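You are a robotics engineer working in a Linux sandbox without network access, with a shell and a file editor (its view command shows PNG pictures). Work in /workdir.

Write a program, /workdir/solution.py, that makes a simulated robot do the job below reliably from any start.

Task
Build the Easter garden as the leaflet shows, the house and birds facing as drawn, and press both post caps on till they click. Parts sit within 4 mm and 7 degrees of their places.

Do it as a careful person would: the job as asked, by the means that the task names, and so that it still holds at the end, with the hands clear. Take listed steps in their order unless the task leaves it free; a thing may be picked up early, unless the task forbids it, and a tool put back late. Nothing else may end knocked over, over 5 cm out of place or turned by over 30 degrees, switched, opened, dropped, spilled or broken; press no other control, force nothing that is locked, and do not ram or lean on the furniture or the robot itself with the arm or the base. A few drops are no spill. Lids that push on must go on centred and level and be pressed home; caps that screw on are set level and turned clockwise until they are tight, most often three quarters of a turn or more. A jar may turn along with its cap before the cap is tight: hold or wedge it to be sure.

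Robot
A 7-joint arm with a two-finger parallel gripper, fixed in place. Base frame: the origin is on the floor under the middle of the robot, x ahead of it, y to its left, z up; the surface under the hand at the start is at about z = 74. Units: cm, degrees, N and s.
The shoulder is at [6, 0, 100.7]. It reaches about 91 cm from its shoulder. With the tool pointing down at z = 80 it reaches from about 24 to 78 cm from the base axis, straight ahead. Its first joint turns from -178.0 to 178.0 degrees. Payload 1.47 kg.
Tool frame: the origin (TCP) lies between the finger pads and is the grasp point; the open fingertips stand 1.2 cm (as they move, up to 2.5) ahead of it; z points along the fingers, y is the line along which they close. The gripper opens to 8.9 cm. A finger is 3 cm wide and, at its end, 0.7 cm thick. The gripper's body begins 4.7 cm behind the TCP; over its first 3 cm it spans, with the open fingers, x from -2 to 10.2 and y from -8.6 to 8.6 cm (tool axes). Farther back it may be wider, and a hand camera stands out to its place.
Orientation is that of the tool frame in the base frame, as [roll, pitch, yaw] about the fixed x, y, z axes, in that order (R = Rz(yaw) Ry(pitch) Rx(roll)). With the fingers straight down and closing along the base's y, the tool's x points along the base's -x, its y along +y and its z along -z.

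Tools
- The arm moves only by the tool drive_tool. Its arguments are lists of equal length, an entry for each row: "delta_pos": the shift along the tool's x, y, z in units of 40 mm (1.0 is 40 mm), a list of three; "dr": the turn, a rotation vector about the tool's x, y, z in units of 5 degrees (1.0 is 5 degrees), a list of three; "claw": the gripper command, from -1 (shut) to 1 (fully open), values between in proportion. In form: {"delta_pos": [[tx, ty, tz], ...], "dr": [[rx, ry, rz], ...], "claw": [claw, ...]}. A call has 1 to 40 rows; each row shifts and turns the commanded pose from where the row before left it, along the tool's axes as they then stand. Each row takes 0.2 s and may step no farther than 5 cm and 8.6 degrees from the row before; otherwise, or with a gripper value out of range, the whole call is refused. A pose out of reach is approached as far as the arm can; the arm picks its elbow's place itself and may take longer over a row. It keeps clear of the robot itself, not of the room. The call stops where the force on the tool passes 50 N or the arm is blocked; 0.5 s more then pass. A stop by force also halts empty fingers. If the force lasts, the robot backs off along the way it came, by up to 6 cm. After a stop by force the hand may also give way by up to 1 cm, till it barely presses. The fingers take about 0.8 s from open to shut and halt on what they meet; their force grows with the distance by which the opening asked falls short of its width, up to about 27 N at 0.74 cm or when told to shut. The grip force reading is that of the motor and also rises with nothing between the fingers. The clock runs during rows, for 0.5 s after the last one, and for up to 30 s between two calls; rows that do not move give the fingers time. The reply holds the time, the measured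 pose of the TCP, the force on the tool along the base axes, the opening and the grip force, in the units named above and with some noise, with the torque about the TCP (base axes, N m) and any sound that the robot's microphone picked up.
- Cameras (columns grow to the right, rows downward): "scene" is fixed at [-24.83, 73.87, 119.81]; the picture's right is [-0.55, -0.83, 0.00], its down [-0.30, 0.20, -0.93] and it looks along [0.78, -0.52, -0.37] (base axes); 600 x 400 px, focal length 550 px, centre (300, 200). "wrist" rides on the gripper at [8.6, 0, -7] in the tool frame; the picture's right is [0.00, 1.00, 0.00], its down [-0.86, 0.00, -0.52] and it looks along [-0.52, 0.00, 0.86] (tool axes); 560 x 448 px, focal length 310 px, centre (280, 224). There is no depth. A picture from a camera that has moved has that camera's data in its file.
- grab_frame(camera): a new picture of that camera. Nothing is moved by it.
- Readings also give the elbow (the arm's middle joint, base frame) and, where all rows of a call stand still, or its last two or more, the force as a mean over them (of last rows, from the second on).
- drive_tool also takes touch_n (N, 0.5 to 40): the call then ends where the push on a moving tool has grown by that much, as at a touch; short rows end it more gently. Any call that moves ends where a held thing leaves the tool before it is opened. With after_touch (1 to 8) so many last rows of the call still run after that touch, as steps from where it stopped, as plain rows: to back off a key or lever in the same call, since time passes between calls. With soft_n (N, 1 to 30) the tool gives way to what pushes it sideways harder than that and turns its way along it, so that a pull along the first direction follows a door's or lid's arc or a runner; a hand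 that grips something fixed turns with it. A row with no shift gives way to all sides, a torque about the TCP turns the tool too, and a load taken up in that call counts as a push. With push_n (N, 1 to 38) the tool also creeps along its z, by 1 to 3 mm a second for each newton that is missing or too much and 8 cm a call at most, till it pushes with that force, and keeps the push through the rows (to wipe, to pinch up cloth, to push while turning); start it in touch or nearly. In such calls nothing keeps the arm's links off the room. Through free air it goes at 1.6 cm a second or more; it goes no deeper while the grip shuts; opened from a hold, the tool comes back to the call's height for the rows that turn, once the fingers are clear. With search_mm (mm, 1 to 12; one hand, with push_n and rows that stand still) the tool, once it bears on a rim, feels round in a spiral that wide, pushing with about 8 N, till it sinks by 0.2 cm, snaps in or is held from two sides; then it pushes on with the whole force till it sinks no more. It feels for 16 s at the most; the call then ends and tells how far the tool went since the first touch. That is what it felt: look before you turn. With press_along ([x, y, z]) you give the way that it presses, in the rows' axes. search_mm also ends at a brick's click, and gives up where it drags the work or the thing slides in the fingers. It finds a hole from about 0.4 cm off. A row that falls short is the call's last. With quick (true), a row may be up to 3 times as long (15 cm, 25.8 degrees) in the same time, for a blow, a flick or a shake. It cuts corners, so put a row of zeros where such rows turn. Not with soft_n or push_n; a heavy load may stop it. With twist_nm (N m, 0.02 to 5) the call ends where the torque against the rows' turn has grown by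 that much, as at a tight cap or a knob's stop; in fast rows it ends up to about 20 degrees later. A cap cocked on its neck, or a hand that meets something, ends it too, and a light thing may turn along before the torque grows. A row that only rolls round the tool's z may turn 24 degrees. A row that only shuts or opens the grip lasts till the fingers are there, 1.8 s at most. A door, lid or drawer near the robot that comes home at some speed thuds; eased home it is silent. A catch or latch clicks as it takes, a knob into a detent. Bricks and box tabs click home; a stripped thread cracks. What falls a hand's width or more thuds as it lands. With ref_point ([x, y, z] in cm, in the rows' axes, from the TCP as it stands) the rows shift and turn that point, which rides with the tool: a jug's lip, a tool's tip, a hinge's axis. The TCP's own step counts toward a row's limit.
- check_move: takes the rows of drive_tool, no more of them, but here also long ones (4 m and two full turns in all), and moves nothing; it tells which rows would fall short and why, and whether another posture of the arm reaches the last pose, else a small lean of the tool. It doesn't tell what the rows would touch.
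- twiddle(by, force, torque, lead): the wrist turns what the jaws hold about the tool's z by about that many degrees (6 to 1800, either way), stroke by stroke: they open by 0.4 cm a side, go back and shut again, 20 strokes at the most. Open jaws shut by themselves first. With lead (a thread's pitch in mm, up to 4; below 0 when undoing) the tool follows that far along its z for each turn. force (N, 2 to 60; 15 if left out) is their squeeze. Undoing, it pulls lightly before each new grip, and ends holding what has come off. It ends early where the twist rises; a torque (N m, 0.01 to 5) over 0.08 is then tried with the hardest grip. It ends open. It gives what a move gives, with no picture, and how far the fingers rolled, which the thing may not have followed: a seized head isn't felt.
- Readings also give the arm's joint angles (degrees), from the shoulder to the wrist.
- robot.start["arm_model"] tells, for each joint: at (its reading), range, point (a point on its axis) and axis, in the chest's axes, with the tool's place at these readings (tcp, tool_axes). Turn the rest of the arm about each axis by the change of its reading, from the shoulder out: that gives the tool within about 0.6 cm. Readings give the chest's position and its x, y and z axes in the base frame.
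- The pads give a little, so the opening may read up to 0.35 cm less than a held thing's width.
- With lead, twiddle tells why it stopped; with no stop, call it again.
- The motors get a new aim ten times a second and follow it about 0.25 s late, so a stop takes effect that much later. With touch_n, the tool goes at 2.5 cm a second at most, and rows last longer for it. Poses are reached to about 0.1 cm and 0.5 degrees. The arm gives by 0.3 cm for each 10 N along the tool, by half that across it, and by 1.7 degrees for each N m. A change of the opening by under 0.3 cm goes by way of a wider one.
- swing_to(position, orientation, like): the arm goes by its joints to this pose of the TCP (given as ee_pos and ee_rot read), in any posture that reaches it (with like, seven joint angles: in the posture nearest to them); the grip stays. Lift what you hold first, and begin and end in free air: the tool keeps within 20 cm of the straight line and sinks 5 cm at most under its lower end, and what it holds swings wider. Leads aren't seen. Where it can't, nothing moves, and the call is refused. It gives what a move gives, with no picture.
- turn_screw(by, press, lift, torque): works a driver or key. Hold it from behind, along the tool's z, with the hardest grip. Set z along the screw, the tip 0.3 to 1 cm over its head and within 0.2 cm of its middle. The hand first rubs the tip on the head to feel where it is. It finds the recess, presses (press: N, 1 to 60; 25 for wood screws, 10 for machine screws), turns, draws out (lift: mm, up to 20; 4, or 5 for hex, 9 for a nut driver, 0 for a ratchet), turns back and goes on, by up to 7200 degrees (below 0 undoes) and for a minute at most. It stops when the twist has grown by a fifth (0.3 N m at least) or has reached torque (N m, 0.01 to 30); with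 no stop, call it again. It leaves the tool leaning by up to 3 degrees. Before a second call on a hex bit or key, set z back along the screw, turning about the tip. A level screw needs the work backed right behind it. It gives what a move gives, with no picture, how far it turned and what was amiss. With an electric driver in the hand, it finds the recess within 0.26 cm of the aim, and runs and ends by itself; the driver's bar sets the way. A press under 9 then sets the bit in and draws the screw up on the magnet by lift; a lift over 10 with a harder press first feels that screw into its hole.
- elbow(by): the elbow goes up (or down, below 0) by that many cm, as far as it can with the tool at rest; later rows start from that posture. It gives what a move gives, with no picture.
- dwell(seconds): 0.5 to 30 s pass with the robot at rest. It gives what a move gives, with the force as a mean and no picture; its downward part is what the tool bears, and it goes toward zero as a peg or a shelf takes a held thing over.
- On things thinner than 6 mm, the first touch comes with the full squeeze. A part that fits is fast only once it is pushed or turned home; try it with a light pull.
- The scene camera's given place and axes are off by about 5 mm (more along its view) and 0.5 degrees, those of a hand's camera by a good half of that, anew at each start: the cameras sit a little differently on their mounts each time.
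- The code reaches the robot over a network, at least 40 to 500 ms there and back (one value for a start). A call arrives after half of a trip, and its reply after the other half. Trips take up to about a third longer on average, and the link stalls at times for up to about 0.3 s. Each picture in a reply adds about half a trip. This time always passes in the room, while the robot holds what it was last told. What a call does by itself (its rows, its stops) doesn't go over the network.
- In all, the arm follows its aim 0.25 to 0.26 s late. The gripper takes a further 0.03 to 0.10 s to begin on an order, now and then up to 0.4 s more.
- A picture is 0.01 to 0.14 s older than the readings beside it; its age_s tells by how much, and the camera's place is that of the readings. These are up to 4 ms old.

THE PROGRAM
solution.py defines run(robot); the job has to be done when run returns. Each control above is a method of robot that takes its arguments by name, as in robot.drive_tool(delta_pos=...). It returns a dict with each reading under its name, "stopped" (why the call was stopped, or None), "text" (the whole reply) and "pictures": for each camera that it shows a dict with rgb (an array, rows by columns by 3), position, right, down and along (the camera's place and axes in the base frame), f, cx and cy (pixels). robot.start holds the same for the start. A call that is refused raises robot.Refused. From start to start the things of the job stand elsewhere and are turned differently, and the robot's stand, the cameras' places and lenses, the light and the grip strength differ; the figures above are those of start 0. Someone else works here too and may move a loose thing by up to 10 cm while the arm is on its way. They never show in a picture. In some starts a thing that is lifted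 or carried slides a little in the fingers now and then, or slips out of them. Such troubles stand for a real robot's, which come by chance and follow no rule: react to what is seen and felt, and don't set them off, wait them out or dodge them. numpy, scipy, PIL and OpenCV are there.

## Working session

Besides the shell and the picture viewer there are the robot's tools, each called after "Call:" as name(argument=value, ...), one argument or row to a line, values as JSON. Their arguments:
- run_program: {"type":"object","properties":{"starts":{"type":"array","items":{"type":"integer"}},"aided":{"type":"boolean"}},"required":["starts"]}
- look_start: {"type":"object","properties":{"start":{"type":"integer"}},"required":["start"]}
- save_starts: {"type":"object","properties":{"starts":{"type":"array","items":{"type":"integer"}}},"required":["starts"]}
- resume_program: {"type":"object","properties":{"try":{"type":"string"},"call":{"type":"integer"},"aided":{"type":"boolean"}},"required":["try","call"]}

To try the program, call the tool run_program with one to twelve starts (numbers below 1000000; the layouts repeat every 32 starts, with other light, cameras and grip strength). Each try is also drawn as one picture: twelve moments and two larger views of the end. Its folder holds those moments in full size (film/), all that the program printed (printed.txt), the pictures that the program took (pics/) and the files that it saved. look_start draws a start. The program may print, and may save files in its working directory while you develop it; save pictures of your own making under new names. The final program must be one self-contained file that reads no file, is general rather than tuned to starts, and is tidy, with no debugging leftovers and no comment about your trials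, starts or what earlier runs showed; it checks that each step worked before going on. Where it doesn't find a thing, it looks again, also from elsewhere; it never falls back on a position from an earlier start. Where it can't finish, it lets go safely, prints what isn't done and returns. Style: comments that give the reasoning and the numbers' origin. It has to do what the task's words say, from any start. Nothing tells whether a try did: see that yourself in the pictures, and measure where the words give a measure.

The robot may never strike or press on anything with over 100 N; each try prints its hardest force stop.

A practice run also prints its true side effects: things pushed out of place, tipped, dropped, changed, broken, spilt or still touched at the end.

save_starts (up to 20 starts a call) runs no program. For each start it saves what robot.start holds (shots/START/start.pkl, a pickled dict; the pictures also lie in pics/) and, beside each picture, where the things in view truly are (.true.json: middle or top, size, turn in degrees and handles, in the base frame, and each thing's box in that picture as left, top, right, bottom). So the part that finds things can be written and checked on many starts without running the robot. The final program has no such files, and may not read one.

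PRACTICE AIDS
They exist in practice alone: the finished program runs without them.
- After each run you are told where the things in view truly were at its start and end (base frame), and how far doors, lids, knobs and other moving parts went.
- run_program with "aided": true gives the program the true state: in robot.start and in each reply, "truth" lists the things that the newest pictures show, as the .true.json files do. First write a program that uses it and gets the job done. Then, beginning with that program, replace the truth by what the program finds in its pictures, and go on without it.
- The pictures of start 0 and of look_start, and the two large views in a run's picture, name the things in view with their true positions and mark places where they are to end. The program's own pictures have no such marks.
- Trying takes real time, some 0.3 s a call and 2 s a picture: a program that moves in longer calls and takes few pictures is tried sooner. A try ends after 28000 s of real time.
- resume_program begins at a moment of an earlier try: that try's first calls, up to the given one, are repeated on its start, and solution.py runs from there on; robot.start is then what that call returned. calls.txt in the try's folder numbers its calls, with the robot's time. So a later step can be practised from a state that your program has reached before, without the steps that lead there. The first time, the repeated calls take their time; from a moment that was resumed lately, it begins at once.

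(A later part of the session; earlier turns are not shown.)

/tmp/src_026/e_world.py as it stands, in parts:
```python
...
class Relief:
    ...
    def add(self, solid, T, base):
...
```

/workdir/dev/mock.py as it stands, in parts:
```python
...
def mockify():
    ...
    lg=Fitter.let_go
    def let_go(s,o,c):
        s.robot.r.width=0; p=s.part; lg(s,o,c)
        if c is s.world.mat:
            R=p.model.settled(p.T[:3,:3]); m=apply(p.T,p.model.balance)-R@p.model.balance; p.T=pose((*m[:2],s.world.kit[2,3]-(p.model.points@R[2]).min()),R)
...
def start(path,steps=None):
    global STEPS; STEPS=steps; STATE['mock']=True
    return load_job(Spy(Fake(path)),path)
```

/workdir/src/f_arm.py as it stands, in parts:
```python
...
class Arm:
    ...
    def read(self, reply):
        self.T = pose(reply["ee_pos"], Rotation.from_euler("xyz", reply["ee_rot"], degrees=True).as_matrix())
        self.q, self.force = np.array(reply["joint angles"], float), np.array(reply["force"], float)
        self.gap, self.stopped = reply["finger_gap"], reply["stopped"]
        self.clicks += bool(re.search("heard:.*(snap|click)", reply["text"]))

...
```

```bash
cd /workdir; cat src/e_find.py
```

```text
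# ---------------------------------------------------------------------------------------------
# Finding things by their paint
# ---------------------------------------------------------------------------------------------

TABLE_Z = 74.0  # from the robot's sheet; the plate's fit gives the exact height


def green_pixels(view, saturation, value):
    """Where the picture has the plate's hue (OpenCV counts it in half degrees), at least so strong and bright."""
    return cv2.inRange(cv2.cvtColor(cv2.blur(view.rgb, (3, 3)), cv2.COLOR_RGB2HSV), (39, saturation, value), (77, 255, 255))


def green_patches(view):
    """The picture's green patches, largest first, as outlines at the height of the plate's top."""
    green = green_pixels(view, 45, 35)
    contours, _ = cv2.findContours(cv2.morphologyEx(green, cv2.MORPH_OPEN, np.ones((3, 3))), cv2.RETR_EXTERNAL, cv2.CHAIN_APPROX_NONE)
    return [view.on_level(c[:, 0], TABLE_Z + MAT_THICKNESS + PLATE_TOP)[:, :2]
            for c in sorted(contours, key=cv2.contourArea, reverse=True)[:4] if cv2.contourArea(c) > 150]


def plate_in(view):
    """The plate's rough pose, if the picture shows all of it."""
    for patch in green_patches(view):
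        corners = cv2.boxPoints(cv2.minAreaRect(patch.astype(np.float32)))
        short, long = sorted(np.diff(corners[:3], axis=0), key=np.linalg.norm)
        if abs(np.linalg.norm(long) - 28) < 2.5 and abs(np.linalg.norm(short) - 15) < 2.5:
            poses = [pose((*corners.mean(0), TABLE_Z + MAT_THICKNESS), turn(UP, np.degrees(np.arctan2(long[1], long[0])) + half))
                     for half in (0, 180)]
            # The outline fits either way round; the holes tell the back from the front.
            fits = [fit(PLATE, T, [view], near(T, PLATE.middle, 1, (0.1, 0.1, 3)), (8, 5, 3, 2)) for T in poses]
            T, support = max(fits, key=lambda f: f[1])
            if support > 0.6:
                return T
    return None


# Hue (degrees) and saturation, the scatter along and across the saturation's direction, and the
# brightness as a multiple of the mat's with the scatter of its logarithm. The mat is taken as grey.
PAINTS = {
    "mat": (0, 0.0, 0.05, 0.04, 0.95, 0.40), "table": (35, 0.37, 0.06, 0.015, 2.3, 0.40),
    "wood": (35, 0.43, 0.06, 0.02, 2.2, 0.40), "green": (109, 0.53, 0.10, 0.025, 2.1, 0.40),
    "hole": (110, 0.40, 0.35, 0.30, 0.6, 0.60), "white": (44, 0.07, 0.05, 0.03, 2.9, 0.28),
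    "cream": (42, 0.27, 0.04, 0.012, 2.6, 0.28), "brown": (25, 0.40, 0.08, 0.05, 0.8, 0.30),
    "yellow": (45, 0.74, 0.09, 0.04, 2.5, 0.30), "orange": (22, 0.68, 0.11, 0.04, 1.9, 0.40),
    "red": (3, 0.68, 0.10, 0.025, 2.1, 0.35), "pink": (344, 0.38, 0.05, 0.03, 2.6, 0.30),
    "purple": (273, 0.40, 0.06, 0.035, 1.9, 0.35), "blue": (210, 0.50, 0.08, 0.035, 2.3, 0.35),
    "teal": (182, 0.52, 0.12, 0.05, 1.7, 0.35), "stem": (118, 0.41, 0.08, 0.04, 1.25, 0.35),
    "black": (40, 0.25, 0.25, 0.10, 0.6, 0.50), "glare": (37, 0.27, 0.06, 0.02, 3.8, 0.15),
}
ANY_PAINT = -2.5  # log density of a colour that nothing explains, on the scale of Evidence.likeness
SURE = 3.0  # no pixel counts for more than this, for or against


class Evidence:
    """How much better each pixel of a view suits a paint than what is known to be there."""

    def __init__(self, view, world, skip=()):
        self.view, self.cache = view, {}
        expected, blocked = self.sketch(world, skip)
        self.open = view.clear & ~blocked
        rgb = view.rgb / world.tint.astype(np.float32)
        hue, saturation, self.value = cv2.split(cv2.cvtColor(rgb, cv2.COLOR_RGB2HSV))
        self.chroma = cv2.polarToCart(saturation, hue, angleInDegrees=True)
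        # Dark pixels are grainy, and a clipped channel bends the hue.
        clipped = view.rgb.max(2) > 248
        self.doubt = (1.5 / (self.value + 5)) ** 2 + np.float32(0.05 ** 2) * clipped
        levels = [self.value[::4, ::4][(where & self.open)[::4, ::4]] / PAINTS[paint][4] for paint, where in expected.items()]
        self.brightness = np.log((self.value + 1) / np.float32(np.median(np.concatenate(levels + [[55.0]]))))
        # Beyond the table lie the grey floor and the robot's stand. Bare wood shines, up to a clipped white.
        beyond = ~np.any(list(expected.values()), axis=0)
        also = {"mat": beyond, "white": beyond | expected["wood"] & clipped, "glare": expected["table"] | expected["wood"]}
        self.known = np.full(self.value.shape, ANY_PAINT, np.float32)
        for paint, where in expected.items():
            where = cv2.dilate(np.uint8(where | also.get(paint, False)), np.ones((5, 5), np.uint8)) > 0
            self.known[where] = np.maximum(self.known[where], self.likeness(paint, where))

    def sketch(self, world, skip):
        """For each paint the pixels that may show it, and where the leaflet fills the picture."""
        view = self.view
        drawn = {paint: np.zeros(view.clear.shape, np.uint8) for paint in PAINTS}
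        for model, T in world.shapes(world.mat, world.leaflet, *skip):
            for solid in model.solids:
                points = apply(T, solid.points)
                if apply(inv(view.T), points)[:, 2].min() > 1:
                    cv2.fillConvexPoly(drawn[solid.paint], cv2.convexHull(np.int32(view.pixels(points).round())), 1)
        expected = {paint: where > 0 for paint, where in drawn.items()}
        rows, columns = np.mgrid[1.5:view.size[1]:4, 1.5:view.size[0]:4]
        pixels = np.c_[columns.ravel(), rows.ravel()]
        x, y, _ = apply(inv(world.kit), view.on_level(pixels, world.kit[2, 3])).T
        mat, leaflet = (abs(x) < 39) & (y > -7) & (y < 26), np.zeros(len(pixels), bool)
        if world.leaflet.T is not None:
            leaflet = hidden([(LEAFLET, world.leaflet.T)], view.T[:3, 3], view.T[:3, 3] + 300 * view.rays(pixels))
        mat, table, leaflet = (cv2.resize(np.uint8(a).reshape(rows.shape), view.size, interpolation=cv2.INTER_NEAREST) > 0
                               for a in (mat, ~mat & (y > TABLE_FRONT), leaflet))
        bare = ~np.any(list(expected.values()), axis=0)
        expected.update(mat=mat & bare, table=table & bare)
        return expected, cv2.dilate(np.uint8(leaflet), np.ones((9, 9), np.uint8)) > 0

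    def likeness(self, paint, where=...):
        """The log density of the pixels' colours under a paint, with long tails for glints and shadows."""
        hue, saturation, along, across, level, spread = PAINTS[paint]
        c, s = float(np.cos(np.radians(hue))), float(np.sin(np.radians(hue)))
        a, b = self.chroma[0][where], self.chroma[1][where]
        along, across = along ** 2 + self.doubt[where], across ** 2 + self.doubt[where]
        off = (a * c + b * s - saturation) ** 2 / along + (b * c - a * s) ** 2 / across
        shade = ((self.brightness[where] - float(np.log(level))) / spread) ** 2
        return -4 * np.log1p(off / 6) - 2.5 * np.log1p(shade / 4) - 0.5 * np.log(along * across * spread ** 2) - 4.5

    def of(self, paint):
        if paint == "hole" and paint not in self.cache:  # darker than all around it; small, but it alone tells a cap's ends apart
            depth = cv2.morphologyEx(self.brightness, cv2.MORPH_BLACKHAT, np.ones((21, 21), np.uint8))
            self.cache[paint] = 4 * np.clip(10 * (depth - 0.3), -SURE, SURE) * self.open
        if paint not in self.cache:
            self.cache[paint] = np.clip(self.likeness(paint) - self.known, -SURE, SURE) * self.open
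        return self.cache[paint]


def spot(model, evidences, world, centre=None, within=np.inf):
    """Places where several views show the paint of the model's main solid in about its size, best first."""
    size = -model.core.distance(model.core.middle[None])[0]
    places, maps = [], []
    for evidence in evidences:
        view = evidence.view
        scale = view.f / max(view.T[2, 3] - world.kit[2, 3], 12)
        width, around = (max(3, int(cm * scale)) | 1 for cm in (1.6 * max(size, 0.5), max(8 * size, 3 * model.radius)))
        # A door or an eye may lie in its middle, and glare on the table has the like all round.
        inner = cv2.blur(np.maximum(evidence.of(model.core.paint), -1.5), (width, width))
        outer = cv2.blur(np.maximum(evidence.of(model.core.paint), 0), (around, around))
        maps.append(inner - 2 * outer)
        smooth = cv2.GaussianBlur(inner, (0, 0), width / 3)
        rows, columns = np.nonzero((inner > 0.3) & (smooth >= cv2.dilate(smooth, np.ones((width, width), np.uint8))))
        best = np.argsort(-maps[-1][rows, columns])[:25]
        places += [view.on_level(np.c_[columns[best], rows[best]], world.kit[2, 3] + z) for z in np.arange(0, 8, 0.7)]
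    places = np.vstack(places)
    x, y, _ = apply(inv(world.kit), places).T
    above = places[:, 2] - world.ground.at(places)
    keep = (abs(x) < 62) & (y > TABLE_FRONT - 3) & (y < 48) & (above > size - 0.6) & (above < model.core.middle[2] + 2.5)
    if centre is not None:
        keep &= np.linalg.norm(places - centre, axis=1) < within
    places, total, count = places[keep], -0.03 * abs(above[keep] - size), 0.5  # in doubt, it lies on the ground
    for evidence, merit in zip(evidences, maps):
        pixels = evidence.view.pixels(places)
        columns, rows = np.clip(pixels.round(), 0, evidence.view.size - 1).astype(int).T
        seen = evidence.view.shows(pixels) & evidence.open[rows, columns]
        total, count = total + seen * np.maximum(merit[rows, columns], -1.5), count + seen
    merit, chosen = total / count ** 0.75, []
    for k in np.argsort(-merit):
        if merit[k] > 0.2 and all(np.linalg.norm(places[k] - other) > 1 + 1.5 * size for other in chosen):
            chosen.append(places[k])
    return chosen


def search_poses(model, place, evidences, world, rng):
    """Poses with the model's main solid near the place that cover its paints well, best first.

    Random turns each climb on their own, so that poses which look alike all stay in the race.
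    """
    sides, points, solids, areas = model.aspects
    points, corners = points - np.float32(model.core.middle), np.float32(model.corners - model.core.middle)
    paints, paint_of = np.unique(model.paints[:-1], return_inverse=True)
    maps = [np.array([cv2.copyMakeBorder(cv2.blur(e.of(p), (3, 3)), 1, 1, 1, 1, cv2.BORDER_CONSTANT) for p in paints]) for e in evidences]

    def clearance(R, p):
        outer = corners @ np.float32(R.transpose(0, 2, 1)) + np.float32(p[:, None])
        return (outer[..., 2] - world.ground.at(outer)).min(1)

    def merits(R, p):
        total = -0.5 * areas.mean() * np.minimum(clearance(R, p) ** 2, 1)
        for evidence, stack in zip(evidences, maps):
            view = evidence.view
            axes, eye = view.T[:3, :3], view.T[:3, 3]
            side = (((eye - p)[:, None] @ R)[:, 0] @ sides.T).argmax(1)
            seen = points[side] @ np.float32(R.transpose(0, 2, 1) @ axes) + np.float32((p - eye) @ axes)[:, None]
            at = np.clip(seen[..., :2] / np.maximum(seen[..., 2:], 0.5) * view.f + np.float32(view.centre + 1.5), 0, view.size + 1).astype(np.int32)
            total += areas[side] * stack[paint_of[solids[side]], at[..., 1], at[..., 0]].mean(1)
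        return total

    R = Rotation.random(1500, rng).as_matrix()
    R[:120] = [turn(UP, 3 * k) for k in range(120)]
    p = place + rng.normal(0, 0.15, (len(R), 3))
    sight = unit(sum(unit(e.view.T[:3, 3] - place) for e in evidences) + 0.3 * UP)
    p[::2] -= np.outer(clearance(R[::2], p[::2]) / sight[2], sight)  # half of them start on the ground
    merit = merits(R, p)
    for kept, degrees, shift in [(200, 14, 0.35)] * 3 + [(90, 9, 0.2)] * 5 + [(40, 5, 0.1)] * 8:
        best = np.argsort(-merit)[:kept]
        R, p, merit = R[best], p[best], merit[best]
        for turning, shifting in ((1, 0.3), (0, 1), (0.6, 0.6)):
            R1 = Rotation.from_rotvec(rng.normal(0, turning * np.radians(degrees), (kept, 3))).as_matrix() @ R
            p1 = p + rng.normal(0, shifting * shift, (kept, 3))
            merit1 = merits(R1, p1)
            better = merit1 > merit
            R[better], p[better], merit[better] = R1[better], p1[better], merit1[better]
    return [pose(p[k] - R[k] @ model.core.middle, R[k]) for k in np.argsort(-merit)]


def paint_merit(model, T, evidences, others=()):
    """The evidence summed over all that the views should show of the model, and that area (both in cm^2)."""
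    total = area = 0.0
    for evidence in evidences:
        view = evidence.view
        eye, corners = view.T[:3, 3], view.pixels(apply(T, model.corners))
        low, high = np.maximum(corners.min(0) - 2, 0).astype(int), np.minimum(corners.max(0) + 3, view.size).astype(int)
        if (high <= low).any():
            continue
        scale = np.linalg.norm(apply(T, model.middle) - eye) / view.f
        step = max(1, int(0.035 * model.radius / scale))
        rows, columns = np.mgrid[low[1] // step * step:high[1]:step, low[0] // step * step:high[0]:step].reshape(2, -1)
        rays = view.rays(np.c_[columns, rows])
        depth, solid = cast(model.solids, apply(inv(T), eye), rays @ T[:3, :3])
        seen = (solid >= 0) & evidence.open[rows, columns]
        seen[seen] = ~hidden(others, eye, eye + rays[seen] * depth[seen, None], 0.3)
        for k in np.unique(solid[seen]):
            here = seen & (solid == k)
            total += evidence.of(model.paints[k])[rows[here], columns[here]].sum() * (step * scale) ** 2
        area += seen.sum() * (step * scale) ** 2
    return total, area


def differ(model, T, other):
    """How far two poses of a model are apart (cm, degrees), leaving out turns that change nothing."""
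    turned = angle(T[:3, 2], other[:3, 2]) if model.round else min(turn_size((T @ S)[:3, :3], other[:3, :3]) for S in model.symmetries)
    return np.linalg.norm(apply(T, model.middle) - apply(other, model.middle)), turned


class Sighting:
    """A pose fitted to some views, and how well their edges and paints bear it out."""

    def __init__(self, model, T, evidences, others, prior=None, reaches=(4, 2.5, 1.5)):
        prior = prior or near(T, model.middle, 0.5, 15)
        self.T, self.support = fit(model, T, [e.view for e in evidences], prior, reaches, others)
        paints, areas = np.array([paint_merit(model, self.T, [evidence], others) for evidence in evidences]).T
        self.area = areas.sum()
        self.paint = paints.sum() / max(self.area, 1e-6)
        self.merit = paints.sum() + SURE * self.support * self.area
        self.holds = self.support > 0.5 and self.paint > 0.3
        if model in (POST, PICKET):  # a sheen on the table may pass for a plain white part, but hardly from two sides
            self.holds &= np.sum((paints > areas) & (areas > 2)) >= 2


def recognise(model, place, evidences, world, others, rng):
    """The best sighting of a model near a place."""
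    evidences_there = [e for e in evidences if e.view.shows(e.view.pixels(place), -20)] or evidences
    guesses = []
    for T in search_poses(model, place, evidences_there, world, rng):
        if len(guesses) < 4 and all(differ(model, T, guess)[1] > 25 for guess in guesses):
            guesses.append(T)
    return plumbed(model, max((Sighting(model, T, evidences, others) for T in guesses), key=lambda s: s.merit), evidences, others)


def refine(model, best, evidences, others):
    """A beak, a door or a peg is too small to steer the search, so this tries the poses that differ only in those."""
    def turned(R):
        return best.T @ pose(model.core.middle) @ pose(R=R) @ pose(-model.core.middle)

    for _ in range(3):  # until none of them is better
        before = best.T
        tumbled = [turned(R) for R in Rotation.create_group("O").as_matrix() if R[2, 2] < 0.5]
        if model is PICKET:  # its long edges fit as well when it is shifted along them, or end for end
            tumbled = [T @ pose(by * UP) for T in (best.T, turned(turn(X_AXIS, 180))) for by in (-1, -0.5, 0, 0.5, 1)]
        tumbled.sort(key=lambda T: -paint_merit(model, T, evidences, others)[0])
        best = max([best] + [Sighting(model, T, evidences, others) for T in tumbled[:4]], key=lambda s: s.merit)
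        spun = [] if model.round else [turned(turn(UP, a)) for a in np.arange(22.5, 360 / model.ways - 1, 22.5)]
        best = max([best] + [Sighting(model, T, evidences, others) for T in spun], key=lambda s: s.merit)
        if differ(model, best.T, before)[1] < 15:
            break
    return plumbed(model, Sighting(model, best.T, evidences, others, reaches=(2, 1.5, 1.5)), evidences, others)


def plumbed(model, sighting, evidences, others):
    """A part that stands on level ground is plumb, which the pictures of a round one hardly tell."""
    if angle(sighting.T[:3, 2], UP) > 12:
        return sighting
    R = turn_between(sighting.T[:3, 2], UP) @ sighting.T[:3, :3]
    T = pose(apply(sighting.T, model.middle) - R @ model.middle, R)
    plumb = Sighting(model, T, evidences, others, near(T, model.middle, 0.5, (0.01, 0.01, 15)), (2.5, 1.5))
    return plumb if plumb.merit > sighting.merit - 0.12 * sighting.area else sighting


ROLLING = (CAP, HEN, CHICK, EGG, *TULIPS.values())  # flat pads don't square these


def slides(model, T, view, pinch, felt, rng):
    """Poses to which a held part may have slid from T and how unlikely each is; those that suit the view best.

    Between flat pads a part can slide, and turn about the line between them; a round body can also roll.
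    `felt` says that a touch has just told its height.
    """
    whole = copy.copy(view)
    whole.clear = np.ones_like(view.clear)
    points, normals = outline(model, T, whole, footed=True)
    every = len(points) // 150 + 1
    points, ways = np.float32(apply(T, points[::every]) - pinch), np.round(np.arctan2(*normals[::every].T[::-1]) * 8 / np.pi).astype(int) % 8
    gx, gy = (cv2.Sobel(view.rgb, cv2.CV_32F, dx, 1 - dx, scale=1 / 8) for dx in (1, 0))
    slopes = [np.linalg.norm(gx * np.cos(a) + gy * np.sin(a), axis=2) for a in np.float32(np.arange(8) * np.pi / 8)]
    maps = np.pad([(1.4 * cv2.dilate(np.clip((s - 3) / 6, 0, 1) * view.heeded, None) - 1) * view.clear for s in slopes], ((0, 0), (1, 1), (1, 1)))
    closing, corners = view.tool[:3, 1], apply(T, model.corners) - pinch
    down, rolling = unit(closing * closing[2] - UP), unit(np.cross(closing, T[:3, 2]) + 1e-6 * UP) * (model in ROLLING)

    def judged(tries):
        drop, aside, turned, rolled = tries.T[..., None]
        R = Rotation.from_rotvec(np.radians(turned * closing + rolled * rolling)).as_matrix()
        by = drop * down + aside * np.cross(closing, down)
        sunk = np.abs((corners @ R[:, 2].T).min(0) + by[:, 2] - corners[:, 2].min())
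        doubt = np.abs(tries) @ (7, 20, 0.7, 1) + (2 + 60 * sunk if felt else 8)  # unless it shows plainly, the part stayed as it was
        seen = points @ np.float32(R.transpose(0, 2, 1) @ view.T[:3, :3]) + np.float32((pinch + by - view.T[:3, 3]) @ view.T[:3, :3])[:, None]
        at = np.clip(seen[..., :2] / seen[..., 2:] * view.f + np.float32(view.centre + 1.5), 0, view.size + 1).astype(np.int32)
        return every * maps[ways, at[..., 1], at[..., 0]].sum(1) - doubt, doubt, R, by

    spread = np.array([0.3, 0.07, 6, 3 * (model in ROLLING)])  # cm down and aside, degrees turned and rolled
    tries = np.clip(rng.standard_t(2, (12000, 4)), -5, (7, 5, 5, 5)) * spread
    for narrow in (0.2, 0.1):
        tries = np.repeat(tries[np.argsort(-judged(tries)[0])[:150]], 20, 0) + narrow * spread * rng.normal(size=(3000, 4))
    merit, doubt, R, by = judged(tries)
    placed, found = corners @ R.transpose(0, 2, 1) + by[:, None], []
    while len(found) < 8 and np.isfinite(merit.max()):
        k = merit.argmax()
        found.append((pose(pinch + by[k], R[k]) @ pose(-pinch) @ T, doubt[k]))
        merit[np.abs(placed - placed[k]).max((1, 2)) < 0.2] = -np.inf
    return found


def in_fingers(model, held, gripped, view, others, felt, rng):
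    """A held part's pose in the tool's frame, as the view shows it. It was `held` last, and `gripped` at first."""
    view = copy.copy(view)
    view.mask_fingers(pads_too=False)
    if "stem" not in model.paints:  # a hole right behind the foot would pass for it
        view.heeded = np.float32(cv2.erode(green_pixels(view, 85, 5), np.ones((5, 5), np.uint8)) == 0)
    tool, T = view.tool, view.tool @ held
    pinch = apply(tool, (0, 0, fingertip(view.gap) - 1))
    centre, sight = apply(inv(T), pinch), unit(apply(T, model.middle) - view.T[:3, 3])
    across = unit(np.cross(tool[:3, 1], sight))
    axes, roll = np.array([across, tool[:3, 1], np.cross(across, tool[:3, 1])]).T, 1.5 if model in ROLLING else 0.5

    def fitted(guess, prior, doubt):
        """An edge may lie on the outline by chance, so a sample without one weighs more than a sample with one."""
        found, support = fit(model, guess, [view], prior, (3, 2.5, 2), others, footed=True)
        return (0.4 * support - (1 - support)) * len(outline(model, found, view, others, footed=True)[0]) - doubt, found

    fits = []
    for (start, doubt), aside in itertools.product(((T, 0), (tool @ gripped, 4)), (0, -0.12, 0.12)):  # the pick's own error
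        guess = shifted(start, aside * across)
        fits.append(fitted(guess, near(guess, centre, (0.08, 0.06, 0.02), (0.5, 1, 0.5), axes), doubt + 20 * abs(aside)))
    for guess, doubt in slides(model, T, view, pinch, felt, rng):
        fits.append(fitted(guess, near(guess, centre, (0.03 if felt else 0.1, 0.06, 0.02), (roll, 3, roll), axes), doubt))
    T = max(fits, key=lambda f: f[0])[1]
    if model in (CHICK, EGG):
        spun = [(T @ pose(R=turn(UP, spin)), abs(spin) / 2) for spin in range(-40, 50, 10)]
        T = max((fitted(guess, near(guess, centre, 0.03, (2, 2, 5), guess[:3, :3]), doubt) for guess, doubt in spun), key=lambda f: f[0])[1]
    return inv(tool) @ T


def find_leaflet(evidences, world, rng):
    """The pose at which the leaflet's face covers what isn't table, and the ground before it is bare."""
    face = [(x, 0.5 + 0.44 * up, 0.9 * up) for x in (-20.3, -14, -7, 0, 7, 14, 20.3) for up in (0.2, 1, 3, 8)]
    bare = [(x, -0.6, 0) for x in np.linspace(-20, 20, 14)] + [(x, y, 0) for x in (-21.8, 21.8, -24, 24) for y in (0, 0.5, 1)]
    points, sign = np.array(face + bare), np.r_[np.ones(len(face)), -np.ones(len(bare))]
    maps = [cv2.blur(np.where(e.known == ANY_PAINT, SURE, e.of("white")) * e.open, (3, 3)) for e in evidences]
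    tries = rng.uniform((-25, 22, -25), (25, 45, 25), (6000, 3))
    for spread in (1.5, 1, 0.6, 0.3, 0.15):
        turns = Rotation.from_rotvec(np.outer(np.radians(tries[:, 2]), UP)).as_matrix()
        placed = apply(world.kit, points @ turns.transpose(0, 2, 1) + np.c_[tries[:, :2], np.full(len(tries), -MAT_THICKNESS)][:, None])
        total, count = 0.0, 0.3  # each point counts alike, however many views show it
        for evidence, strange in zip(evidences, maps):
            pixels = evidence.view.pixels(placed)
            at = np.clip(pixels.round(), 0, evidence.view.size - 1).astype(int)
            seen = evidence.view.shows(pixels)
            total, count = total + seen * strange[at[..., 1], at[..., 0]], count + seen
        best = tries[np.argsort(-(total / count) @ sign)[:20]]
        tries = np.repeat(best, 40, 0) + rng.normal(0, spread, (800, 3))
    return world.kit @ pose((*best[0, :2], -MAT_THICKNESS), turn(UP, best[0, 2]))
```

```bash
cd /workdir/dev; sed -i 's/def let_go(s,o,c):/def let_go(s,o,c=None):/; s/if c is s.world.mat:/if p.carrier is None:/' mock.py; cd ..; awk 'length>120{print FILENAME":"FNR":"length}' src/*.py | sed 's/src\///' | tr '\n' ' '; python3 -c "import black" ; python3 -c "import autopep8"; python3 - <<'E'
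import ast,re,glob,collections
src=''.join(open(f).read() for f in sorted(glob.glob('/workdir/src/*.py')))
t=ast.parse(src); names=collections.Counter()
for n in ast.walk(t):
    if isinstance(n,ast.Name) and isinstance(n.ctx,ast.Load): names[n.id]+=1
    if isinstance(n,ast.Attribute) and isinstance(n.ctx,ast.Load): names[n.attr]+=1
for n in ast.walk(t):
    if isinstance(n,(ast.FunctionDef,ast.ClassDef)) and not names[n.name] and not n.name.startswith('__'): print('unused def',n.name)
    if isinstance(n,ast.Name) and isinstance(n.ctx,ast.Store) and not names[n.id] and n.id!='_': print('unused',n.id)
    if isinstance(n,ast.Attribute) and isinstance(n.ctx,ast.Store) and not names[n.attr]: print('unused attr',n.attr)
    if isinstance(n,(ast.Import,ast.ImportFrom)):
        for a in n.names:
            if not names[a.asname or a.name]: print('unused import',a.name)
    if isinstance(n,ast.FunctionDef):
        loads={x.id for x in ast.walk(n) if isinstance(x,ast.Name) and isinstance(x.ctx,ast.Load)}
        for a in n.args.args:
            if a.arg not in loads and a.arg not in('self','cls'): print('unused arg',n.name,a.arg)
        for x in ast.walk(n):
            if isinstance(x,ast.Name) and isinstance(x.ctx,ast.Store) and x.id not in loads and x.id!='_': print('unused local',n.name,x.id)
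E
```

```text
b_kit.py:135:122 b_kit.py:138:136 b_kit.py:141:122 b_kit.py:171:126 b_kit.py:183:122 c_kin.py:70:122 d_vision.py:32:123 d_vision.py:88:121 d_vision.py:144:127 d_vision.py:171:129 e_find.py:12:124 e_find.py:18:134 e_find.py:29:129 e_find.py:69:126 e_find.py:73:123 e_find.py:95:122 e_find.py:112:130 e_find.py:139:121 e_find.py:163:138 e_find.py:176:148 e_find.py:223:135 e_find.py:249:130 e_find.py:294:141 e_find.py:297:146 e_find.py:306:134 e_find.py:307:142 e_find.py:308:127 e_find.py:314:123 e_find.py:342:124 e_find.py:344:121 e_find.py:346:122 e_find.py:350:140 e_find.py:357:126 e_find.py:363:136 e_world.py:81:129 e_world.py:94:128 f_arm.py:30:121 f_arm.py:54:123 g_plan.py:9:122 g_plan.py:15:133 g_plan.py:139:138 g_plan.py:168:125 g_plan.py:192:121 g_plan.py:200:124 g_plan.py:207:122 g_plan.py:210:121 g_plan.py:220:126 g_plan.py:237:127 g_plan.py:261:151 g_plan.py:263:135 g_plan.py:285:140 g_plan.py:288:126 g_plan.py:296:123 g_plan.py:317:123 h_scout.py:19:136 h_scout.py:80:126 h_scout.py:132:130 h_scout.py:144:134 h_scout.py:214:125 i_fit.py:53:122 i_fit.py:59:122 i_fit.py:109:122 i_fit.py:155:122 i_fit.py:156:130 i_fit.py:168:121 i_fit.py:172:123 i_fit.py:173:125 i_fit.py:244:141 j_job.py:63:128 j_job.py:77:124 j_job.py:87:137 j_job.py:90:125 j_job.py:133:132 j_job.py:138:121 j_job.py:173:122 j_job.py:176:133 j_job.py:182:141 j_job.py:199:126 j_job.py:216:125 unused def runTraceback (most recent call last):
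  File "<string>", line 1, in <module>
    import black
ModuleNotFoundError: No module named 'black'
Traceback (most recent call last):
  File "<string>", line 1, in <module>
    import autopep8
ModuleNotFoundError: No module named 'autopep8'
```

```bash
cd /workdir; cp -r src /tmp/src_prewrap; cat > dev/wrap.py <<'E'
import tokenize,io,glob,ast,sys
MAX=120
def wrap_once(text):
    lines=text.split('\n'); toks=list(tokenize.generate_tokens(io.StringIO(text).readline))
    stack=[]; cands={}; comments={}; starts={}
    for i,t in enumerate(toks):
        r=t.start[0]
        if t.type==tokenize.COMMENT: comments[r]=t.start[1]; continue
        starts.setdefault(r,len(stack))
        if stack and i and toks[i-1].end[0]==r:
            p=toks[i-1]; kind=None
            if t.string=='for' and t.type==tokenize.NAME: kind=0
            elif t.string in('if','else','or','and') and t.type==tokenize.NAME: kind=0.3
            elif p.string==',' and p.type==tokenize.OP and t.string not in ')]}': kind=0.2
            elif t.string in('+','-','&','|') and t.type==tokenize.OP and p.end[1]<t.start[1] and toks[i+1].start[1]>t.end[1]: kind=0.5
            if kind is not None: cands.setdefault(r,[]).append((len(stack)+kind,t.start[1],stack[-1]))
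        if t.type==tokenize.OP and t.string in '([{': stack.append(t.end[1])
        if t.type==tokenize.OP and t.string in ')]}': stack.pop()
    for r,l in enumerate(lines,1):
        if len(l)<=MAX or l in SKIP: continue
        if r in comments and l[:comments[r]].strip():
            ind=l[:len(l)-len(l.lstrip())]; c=l[comments[r]:][2:]
            lines[r-1:r]=[ind+'# '+c[0].upper()+c[1:]+'.',l[:comments[r]].rstrip()]; print('\n'.join(lines[r-1:r+1])); return '\n'.join(lines)
        ok=[(d,-col,col,al) for d,col,al in cands.get(r,[]) if col-1<=MAX and al+len(l)-col<=MAX and col-al>14]
        if not ok: SKIP.add(l); print('!!',l); continue
        d,_,col,al=min(ok)
        lines[r-1:r]=[l[:col].rstrip(),' '*al+l[col:]]; print('\n'.join(lines[r-1:r+1])); return '\n'.join(lines)
SKIP=set()
for f in sorted(glob.glob('/workdir/src/*.py')):
    s=s0=open(f).read(); print('#####',f)
    while (n:=wrap_once(s)): s=n
    assert ast.dump(ast.parse(s))==ast.dump(ast.parse(s0))
    if 'w' in sys.argv: open(f,'w').write(s)
E
python3 dev/wrap.py
```

```text
##### /workdir/src/a_geom.py
##### /workdir/src/b_kit.py
CAP = Model((lathe([(0.68, 0), (0.876, 0.2), (1, 0.45), (1.01, 1.15), (0.97, 1.45), (0.835, 1.72), (0.59, 1.92),
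                    (0, 2)]),
ROOF = Model((prism([(-3.1, 0), (3.1, 0), (-3.1, 0.39), (3.1, 0.39), (0, 2.76)], -2.4, 2.4), "red"),
             opening(1.03, 1.03, 0.007), ways=2)
            (ball((0, 0, 2.75), (1.99, 1.3, 1.43)), "white"),
            (ball((1.21, 0, 4.41), (0.88, 0.88, 1.28), 0, 16), "white"),
LEAFLET = Model(([(x, y, z) for x in (-21, 21) for y, z in ((0, 0), (0, 0.3), (10.5, 28.5), (16.5, 26), (19.1, 0))],
                 "white"))
    return [np.array([(x, side * (gap / 2 + out), fingertip(gap) - back) for out, back in outline
                      for x in (-half, half)])
##### /workdir/src/c_kin.py
                step = pf + (Jf @ np.linalg.solve(Jf.transpose(0, 2, 1) @ Jf + 0.5 * np.eye(6),
                                                  rest[:, :, None]))[..., 0]
##### /workdir/src/d_vision.py
            cv2.fillConvexPoly(fingers, cv2.convexHull(self.pixels(apply(self.tool, corners)).round().astype(np.int32)),
                               1)
    left, right = (cast(model.solids, origin, view.rays(pixels + side * normals) @ T[:3, :3])[1]
                   for side in (1.2, -1.2))
!!                 pull = np.c_[normals, -(normals * seen[:, :2]).sum(1) / seen[:, 2]] * (view.f / seen[:, 2:]) @ view.T[:3, :3].T
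        x = least_squares(errors, x, loss="cauchy", f_scale=reach / 5, x_scale=np.r_[spread, 0.3, 0.3, 0.3, 0.01],
                          max_nfev=15).x
##### /workdir/src/e_find.py
    return cv2.inRange(cv2.cvtColor(cv2.blur(view.rgb, (3, 3)), cv2.COLOR_RGB2HSV), (39, saturation, value),
                       (77, 255, 255))
    contours, _ = cv2.findContours(cv2.morphologyEx(green, cv2.MORPH_OPEN, np.ones((3, 3))), cv2.RETR_EXTERNAL,
                                   cv2.CHAIN_APPROX_NONE)
            poses = [pose((*corners.mean(0), TABLE_Z + MAT_THICKNESS),
                          turn(UP, np.degrees(np.arctan2(long[1], long[0])) + half))
        levels = [self.value[::4, ::4][(where & self.open)[::4, ::4]] / PAINTS[paint][4]
                  for paint, where in expected.items()]
        also = {"mat": beyond, "white": beyond | expected["wood"] & clipped,
                "glare": expected["table"] | expected["wood"]}
        mat, table, leaflet = (cv2.resize(np.uint8(a).reshape(rows.shape), view.size,
                                          interpolation=cv2.INTER_NEAREST) > 0
        # Darker than all around it; small, but it alone tells a cap's ends apart.
        if paint == "hole" and paint not in self.cache:
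    keep = (abs(x) < 62) & (y > TABLE_FRONT - 3) & (y < 48) & (above > size - 0.6) & (above < model.core.middle[2]
                                                                                      + 2.5)
    maps = [np.array([cv2.copyMakeBorder(cv2.blur(e.of(p), (3, 3)), 1, 1, 1, 1, cv2.BORDER_CONSTANT) for p in paints])
            for e in evidences]
            at = np.clip(seen[..., :2] / np.maximum(seen[..., 2:], 0.5) * view.f + np.float32(view.centre + 1.5), 0,
                         view.size + 1).astype(np.int32)
    turned = angle(T[:3, 2], other[:3, 2]) if model.round else min(turn_size((T @ S)[:3, :3], other[:3, :3])
                                                                   for S in model.symmetries)
    return plumbed(model, max((Sighting(model, T, evidences, others) for T in guesses), key=lambda s: s.merit),
                   evidences, others)
    points, ways = np.float32(apply(T, points[::every])
                              - pinch), np.round(np.arctan2(*normals[::every].T[::-1]) * 8 / np.pi).astype(int) % 8
    maps = np.pad([(1.4 * cv2.dilate(np.clip((s - 3) / 6, 0, 1) * view.heeded, None) - 1) * view.clear for s in slopes],
                  ((0, 0), (1, 1), (1, 1)))
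        # Unless it shows plainly, the part stayed as it was.
        doubt = np.abs(tries) @ (7, 20, 0.7, 1) + (2 + 60 * sunk if felt else 8)
!!         seen = points @ np.float32(R.transpose(0, 2, 1) @ view.T[:3, :3]) + np.float32((pinch + by - view.T[:3, 3]) @ view.T[:3, :3])[:, None]
        at = np.clip(seen[..., :2] / seen[..., 2:] * view.f + np.float32(view.centre + 1.5), 0,
                     view.size + 1).astype(np.int32)
        tries = np.repeat(tries[np.argsort(-judged(tries)[0])[:150]], 20,
                          0) + narrow * spread * rng.normal(size=(3000, 4))
    # The pick's own error.
    for (start, doubt), aside in itertools.product(((T, 0), (tool @ gripped, 4)), (0, -0.12, 0.12)):
        fits.append(fitted(guess, near(guess, centre, (0.08, 0.06, 0.02), (0.5, 1, 0.5), axes),
                           doubt + 20 * abs(aside)))
        fits.append(fitted(guess, near(guess, centre, (0.03 if felt else 0.1, 0.06, 0.02), (roll, 3, roll), axes),
                           doubt))
        T = max((fitted(guess, near(guess, centre, 0.03, (2, 2, 5), guess[:3, :3]), doubt) for guess, doubt in spun),
                key=lambda f: f[0])[1]
    bare = [(x, -0.6, 0) for x in np.linspace(-20, 20, 14)] + [(x, y, 0) for x in (-21.8, 21.8, -24, 24)
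                                                               for y in (0, 0.5, 1)]
        placed = apply(world.kit, points @ turns.transpose(0, 2, 1)
                       + np.c_[tries[:, :2], np.full(len(tries), -MAT_THICKNESS)][:, None])
##### /workdir/src/e_world.py
        self.parts += [Thing(NAMES[model], model)
                       for model in (ROOF, HOUSE, HEN, CHICK, CHICK, EGG, CAP, CAP, *TULIPS.values())]
        return [t for t in (self.mat, self.holders, self.plate, self.leaflet, *self.parts) if t.T is not None
                and t not in skip]
##### /workdir/src/f_arm.py
            self.read(self.robot.swing_to(position=T[:3, 3].tolist(), orientation=orientation.tolist(),
                                          like=q.tolist()))
        rows = int(np.clip(np.ceil(max(np.linalg.norm(move[:3, 3]) / step, np.degrees(np.linalg.norm(twist)) / 4)), 1,
                           40))
##### /workdir/src/g_plan.py
                   for back, thick in ((0, 0.72), (0.6, 0.9), (1.2, 1.1), (1.9, 1.3), (2.7, 1.4), (3.5, 1.45),
                                       (4.3, 1.5))
                  *[box((-half, half), np.linspace(-5, 5, 6), (z,))
                    for half, z in ((2.6, -7), (3.4, -9.5), (3.9, -12), (3.9, -15))],
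        sights = [-UP] + [turn(UP, a) @ outward * np.sin(s) - UP * np.cos(s) for s in np.radians([20, 35, 50])
                          for a in range(0, 360, 30)]
    RAIL: [((x, 0, z), Y_AXIS, 1.7, abs(x) / 3) for x in (0, -3.4, 3.4) for z in (0.25, 0.55)]
         + [((0, 0, 0.4), UP, 0.8, 3)],
        self.tools, self.width, self.opening, self.cost, self.blind = map(np.array, (tools, width, opening, cost,
                                                                                     blind))
        # To stand a part up, the hand has few degrees to spare at either end.
        leans = range(-70, 71, 10 if standing else 4)
                axes = [turn(UP, a) @ level
                        for a in (np.arange(0, 360, 15) if standing else (0, 20, -20, 180, 160, 200))]
                found += [(*centre, *y, *down, lean, *on_pads, width, cost) for lean in leans
                          for on_pads in cls.ON_PADS]
        pinched, passed = ((np.abs(seen[..., 1]) * ((aside < 1.5 + slack) & (ahead < slack))).max(1)
                           for slack in (0.15, 0.4))
        # Half of them close along its own axes.
        R[::2, :, 1] = rng.choice(np.vstack([T[:3, :3].T, -T[:3, :3].T]), len(R) // 2)
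                tips[:, 2, 3] += np.maximum(0, 0.15 - np.min([headroom(relief, tools, both_sides(FINGER, gaps), 0.2)
                                                              for gaps in (width, opening)], 0))
        # The share of it that only the pads' rims hold.
        shallow = sum(1 - between(-inset)[0] / (outer + 0.01) for inset in (0.3, 0.6))
!!         """The same for a seat. In the kit's own stands and on the mat the part may drop the last 0.5 cm, should the fingers touch first."""
            cost = np.minimum(cost, 2.5 + self.costs_at(relief, router, shifted(seat.T, 0.5 * UP), among & (cost > 2.5),
                                                        1.5))
!!         self.tool, self.width, self.opening, self.rough = grasps.tools[k], grasps.width[k], grasps.opening[k], grasps.rough
        strain = np.where(good & reached, np.maximum(strain_of(above), strain_of(q)),
                          np.inf).reshape(len(ends), -1).sum(0)
##### /workdir/src/h_scout.py
    # Overlapping views of the mat and its surroundings.
    SURVEY = ((-30, 8), (-10, -2), (14, 2), (36, -2), (48, 10), (38, 24), (24, 24))
        for T in self.router.viewpoints(self.arm, relief, world.screens(*skip), points, self.load(), distances, count,
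                                        slant):
                for view in self.views_of(apply(self.world.kit, [(*at, 0)]), (36, 42), 1, slant, self.world.parts,
                                          cautious=True)]
            T, support = max((fitted(shifted(carrier.T, by)) for by in box((-0.7, 0, 0.7), (-0.7, 0, 0.7), (0,))),
                             key=lambda f: f[1])
            sighting = Sighting(part.model, part.T, [Evidence(view, world, [part]) for view in showing],
                                world.screens(part))
##### /workdir/src/i_fit.py
        fits = [fit(model, T, [view], near(T, model.middle, (0.2, 0.2, 0.02), (1, 1, 3)), others=others)
                for T in guesses]
        part.T = fit(model, part.T, views + [view], near(part.T, model.middle, 0.1, 1), (1.5,),
                     others)[0] if views else T
        move = plan_move(Grasps([inv(self.held)], [move.width], [move.opening], [0.0]), None, nearby, relief,
                         self.router)
!!         # Guesses at the picture's error. It tells distance worst, and an error of that kind shows in the touches' height.
!!         errors = rng.standard_t(3, (4000, 3)) * (0.06, 0.06, 0.05) + 0.1 * rng.standard_t(3, (4000, 1)) * (sight @ seat.T[:3, :3])
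            arm.line(self.over(seat, seat.depth + 0.3, guesses[(chances @ odds).argmax()]), step=0.3,
                     touch_n=self.LIGHT)
            if model is not RAIL and abs(height - seat.depth) > 0.22 and (height > seat.depth
                                                                          or not self.held_sideways()):
                # On the rim, so it has slid.
                self.held = inv(arm.T) @ shifted(arm.T @ self.held, (seat.depth - height) * UP)
        best = max((Sighting(part.model, seat.T @ pose(R=turn(UP, a)), evidences, others) for a in (0, 90, 180, 270)),
                   key=lambda s: s.merit)
##### /workdir/src/j_job.py
        cost += 0.1 * (relief.at(grid, 10.0)
                       - kit[2, 3]) + ((reach - 48) / 16) ** 2 + np.linalg.norm(grid - start, axis=1) / 40
                T = pose(place - turned @ model.middle * [1, 1, 0] + (lift - (model.points @ turned[2]).min()) * UP,
                         turned)
        return [seat for seat in seats
                if min(headroom(relief, seat.T[None], points, 0.4)[0] for points in (body, [depth * UP])) > -0.05]
        grasps = Grasps.anyhow(part.model, part.T, relief, self.router,
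                               self.rng) if rough else Grasps.on(part.model, part.T)
        stops = self.ways_down(part, relief) if part.fetched else self.rests(part.model, part.T[:3, :3], relief,
                                                                             part.T[:3, 3], 0.5)
!!         """Seats on the mat that leave a part as upright as can be: it is laid down, or let go on an edge to tip over."""
!!         """The loose parts, and those of the given models on the plate, that come so near to the points; nearest first."""
                if p is not but and p.T is not None
                and (p.carrier is None or p.carrier is self.world.plate and p.model in built_in)}
        for other in self.parts_near(apply(part.T, part.model.skin), 8, part,
                                     [HEN, CHICK, EGG, *TULIPS.values()] + [PICKET] * (not fenced)):
        if not move and any(self.clear_away(other)
                            for other in self.parts_near(apply(seats[0].T, part.model.skin), 5, part)):
                height = self.standing(part, seat, self.views_of(apply(seat.T, part.model.corners), (20, 25), 2, 45,
                                                                 [part]))
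```

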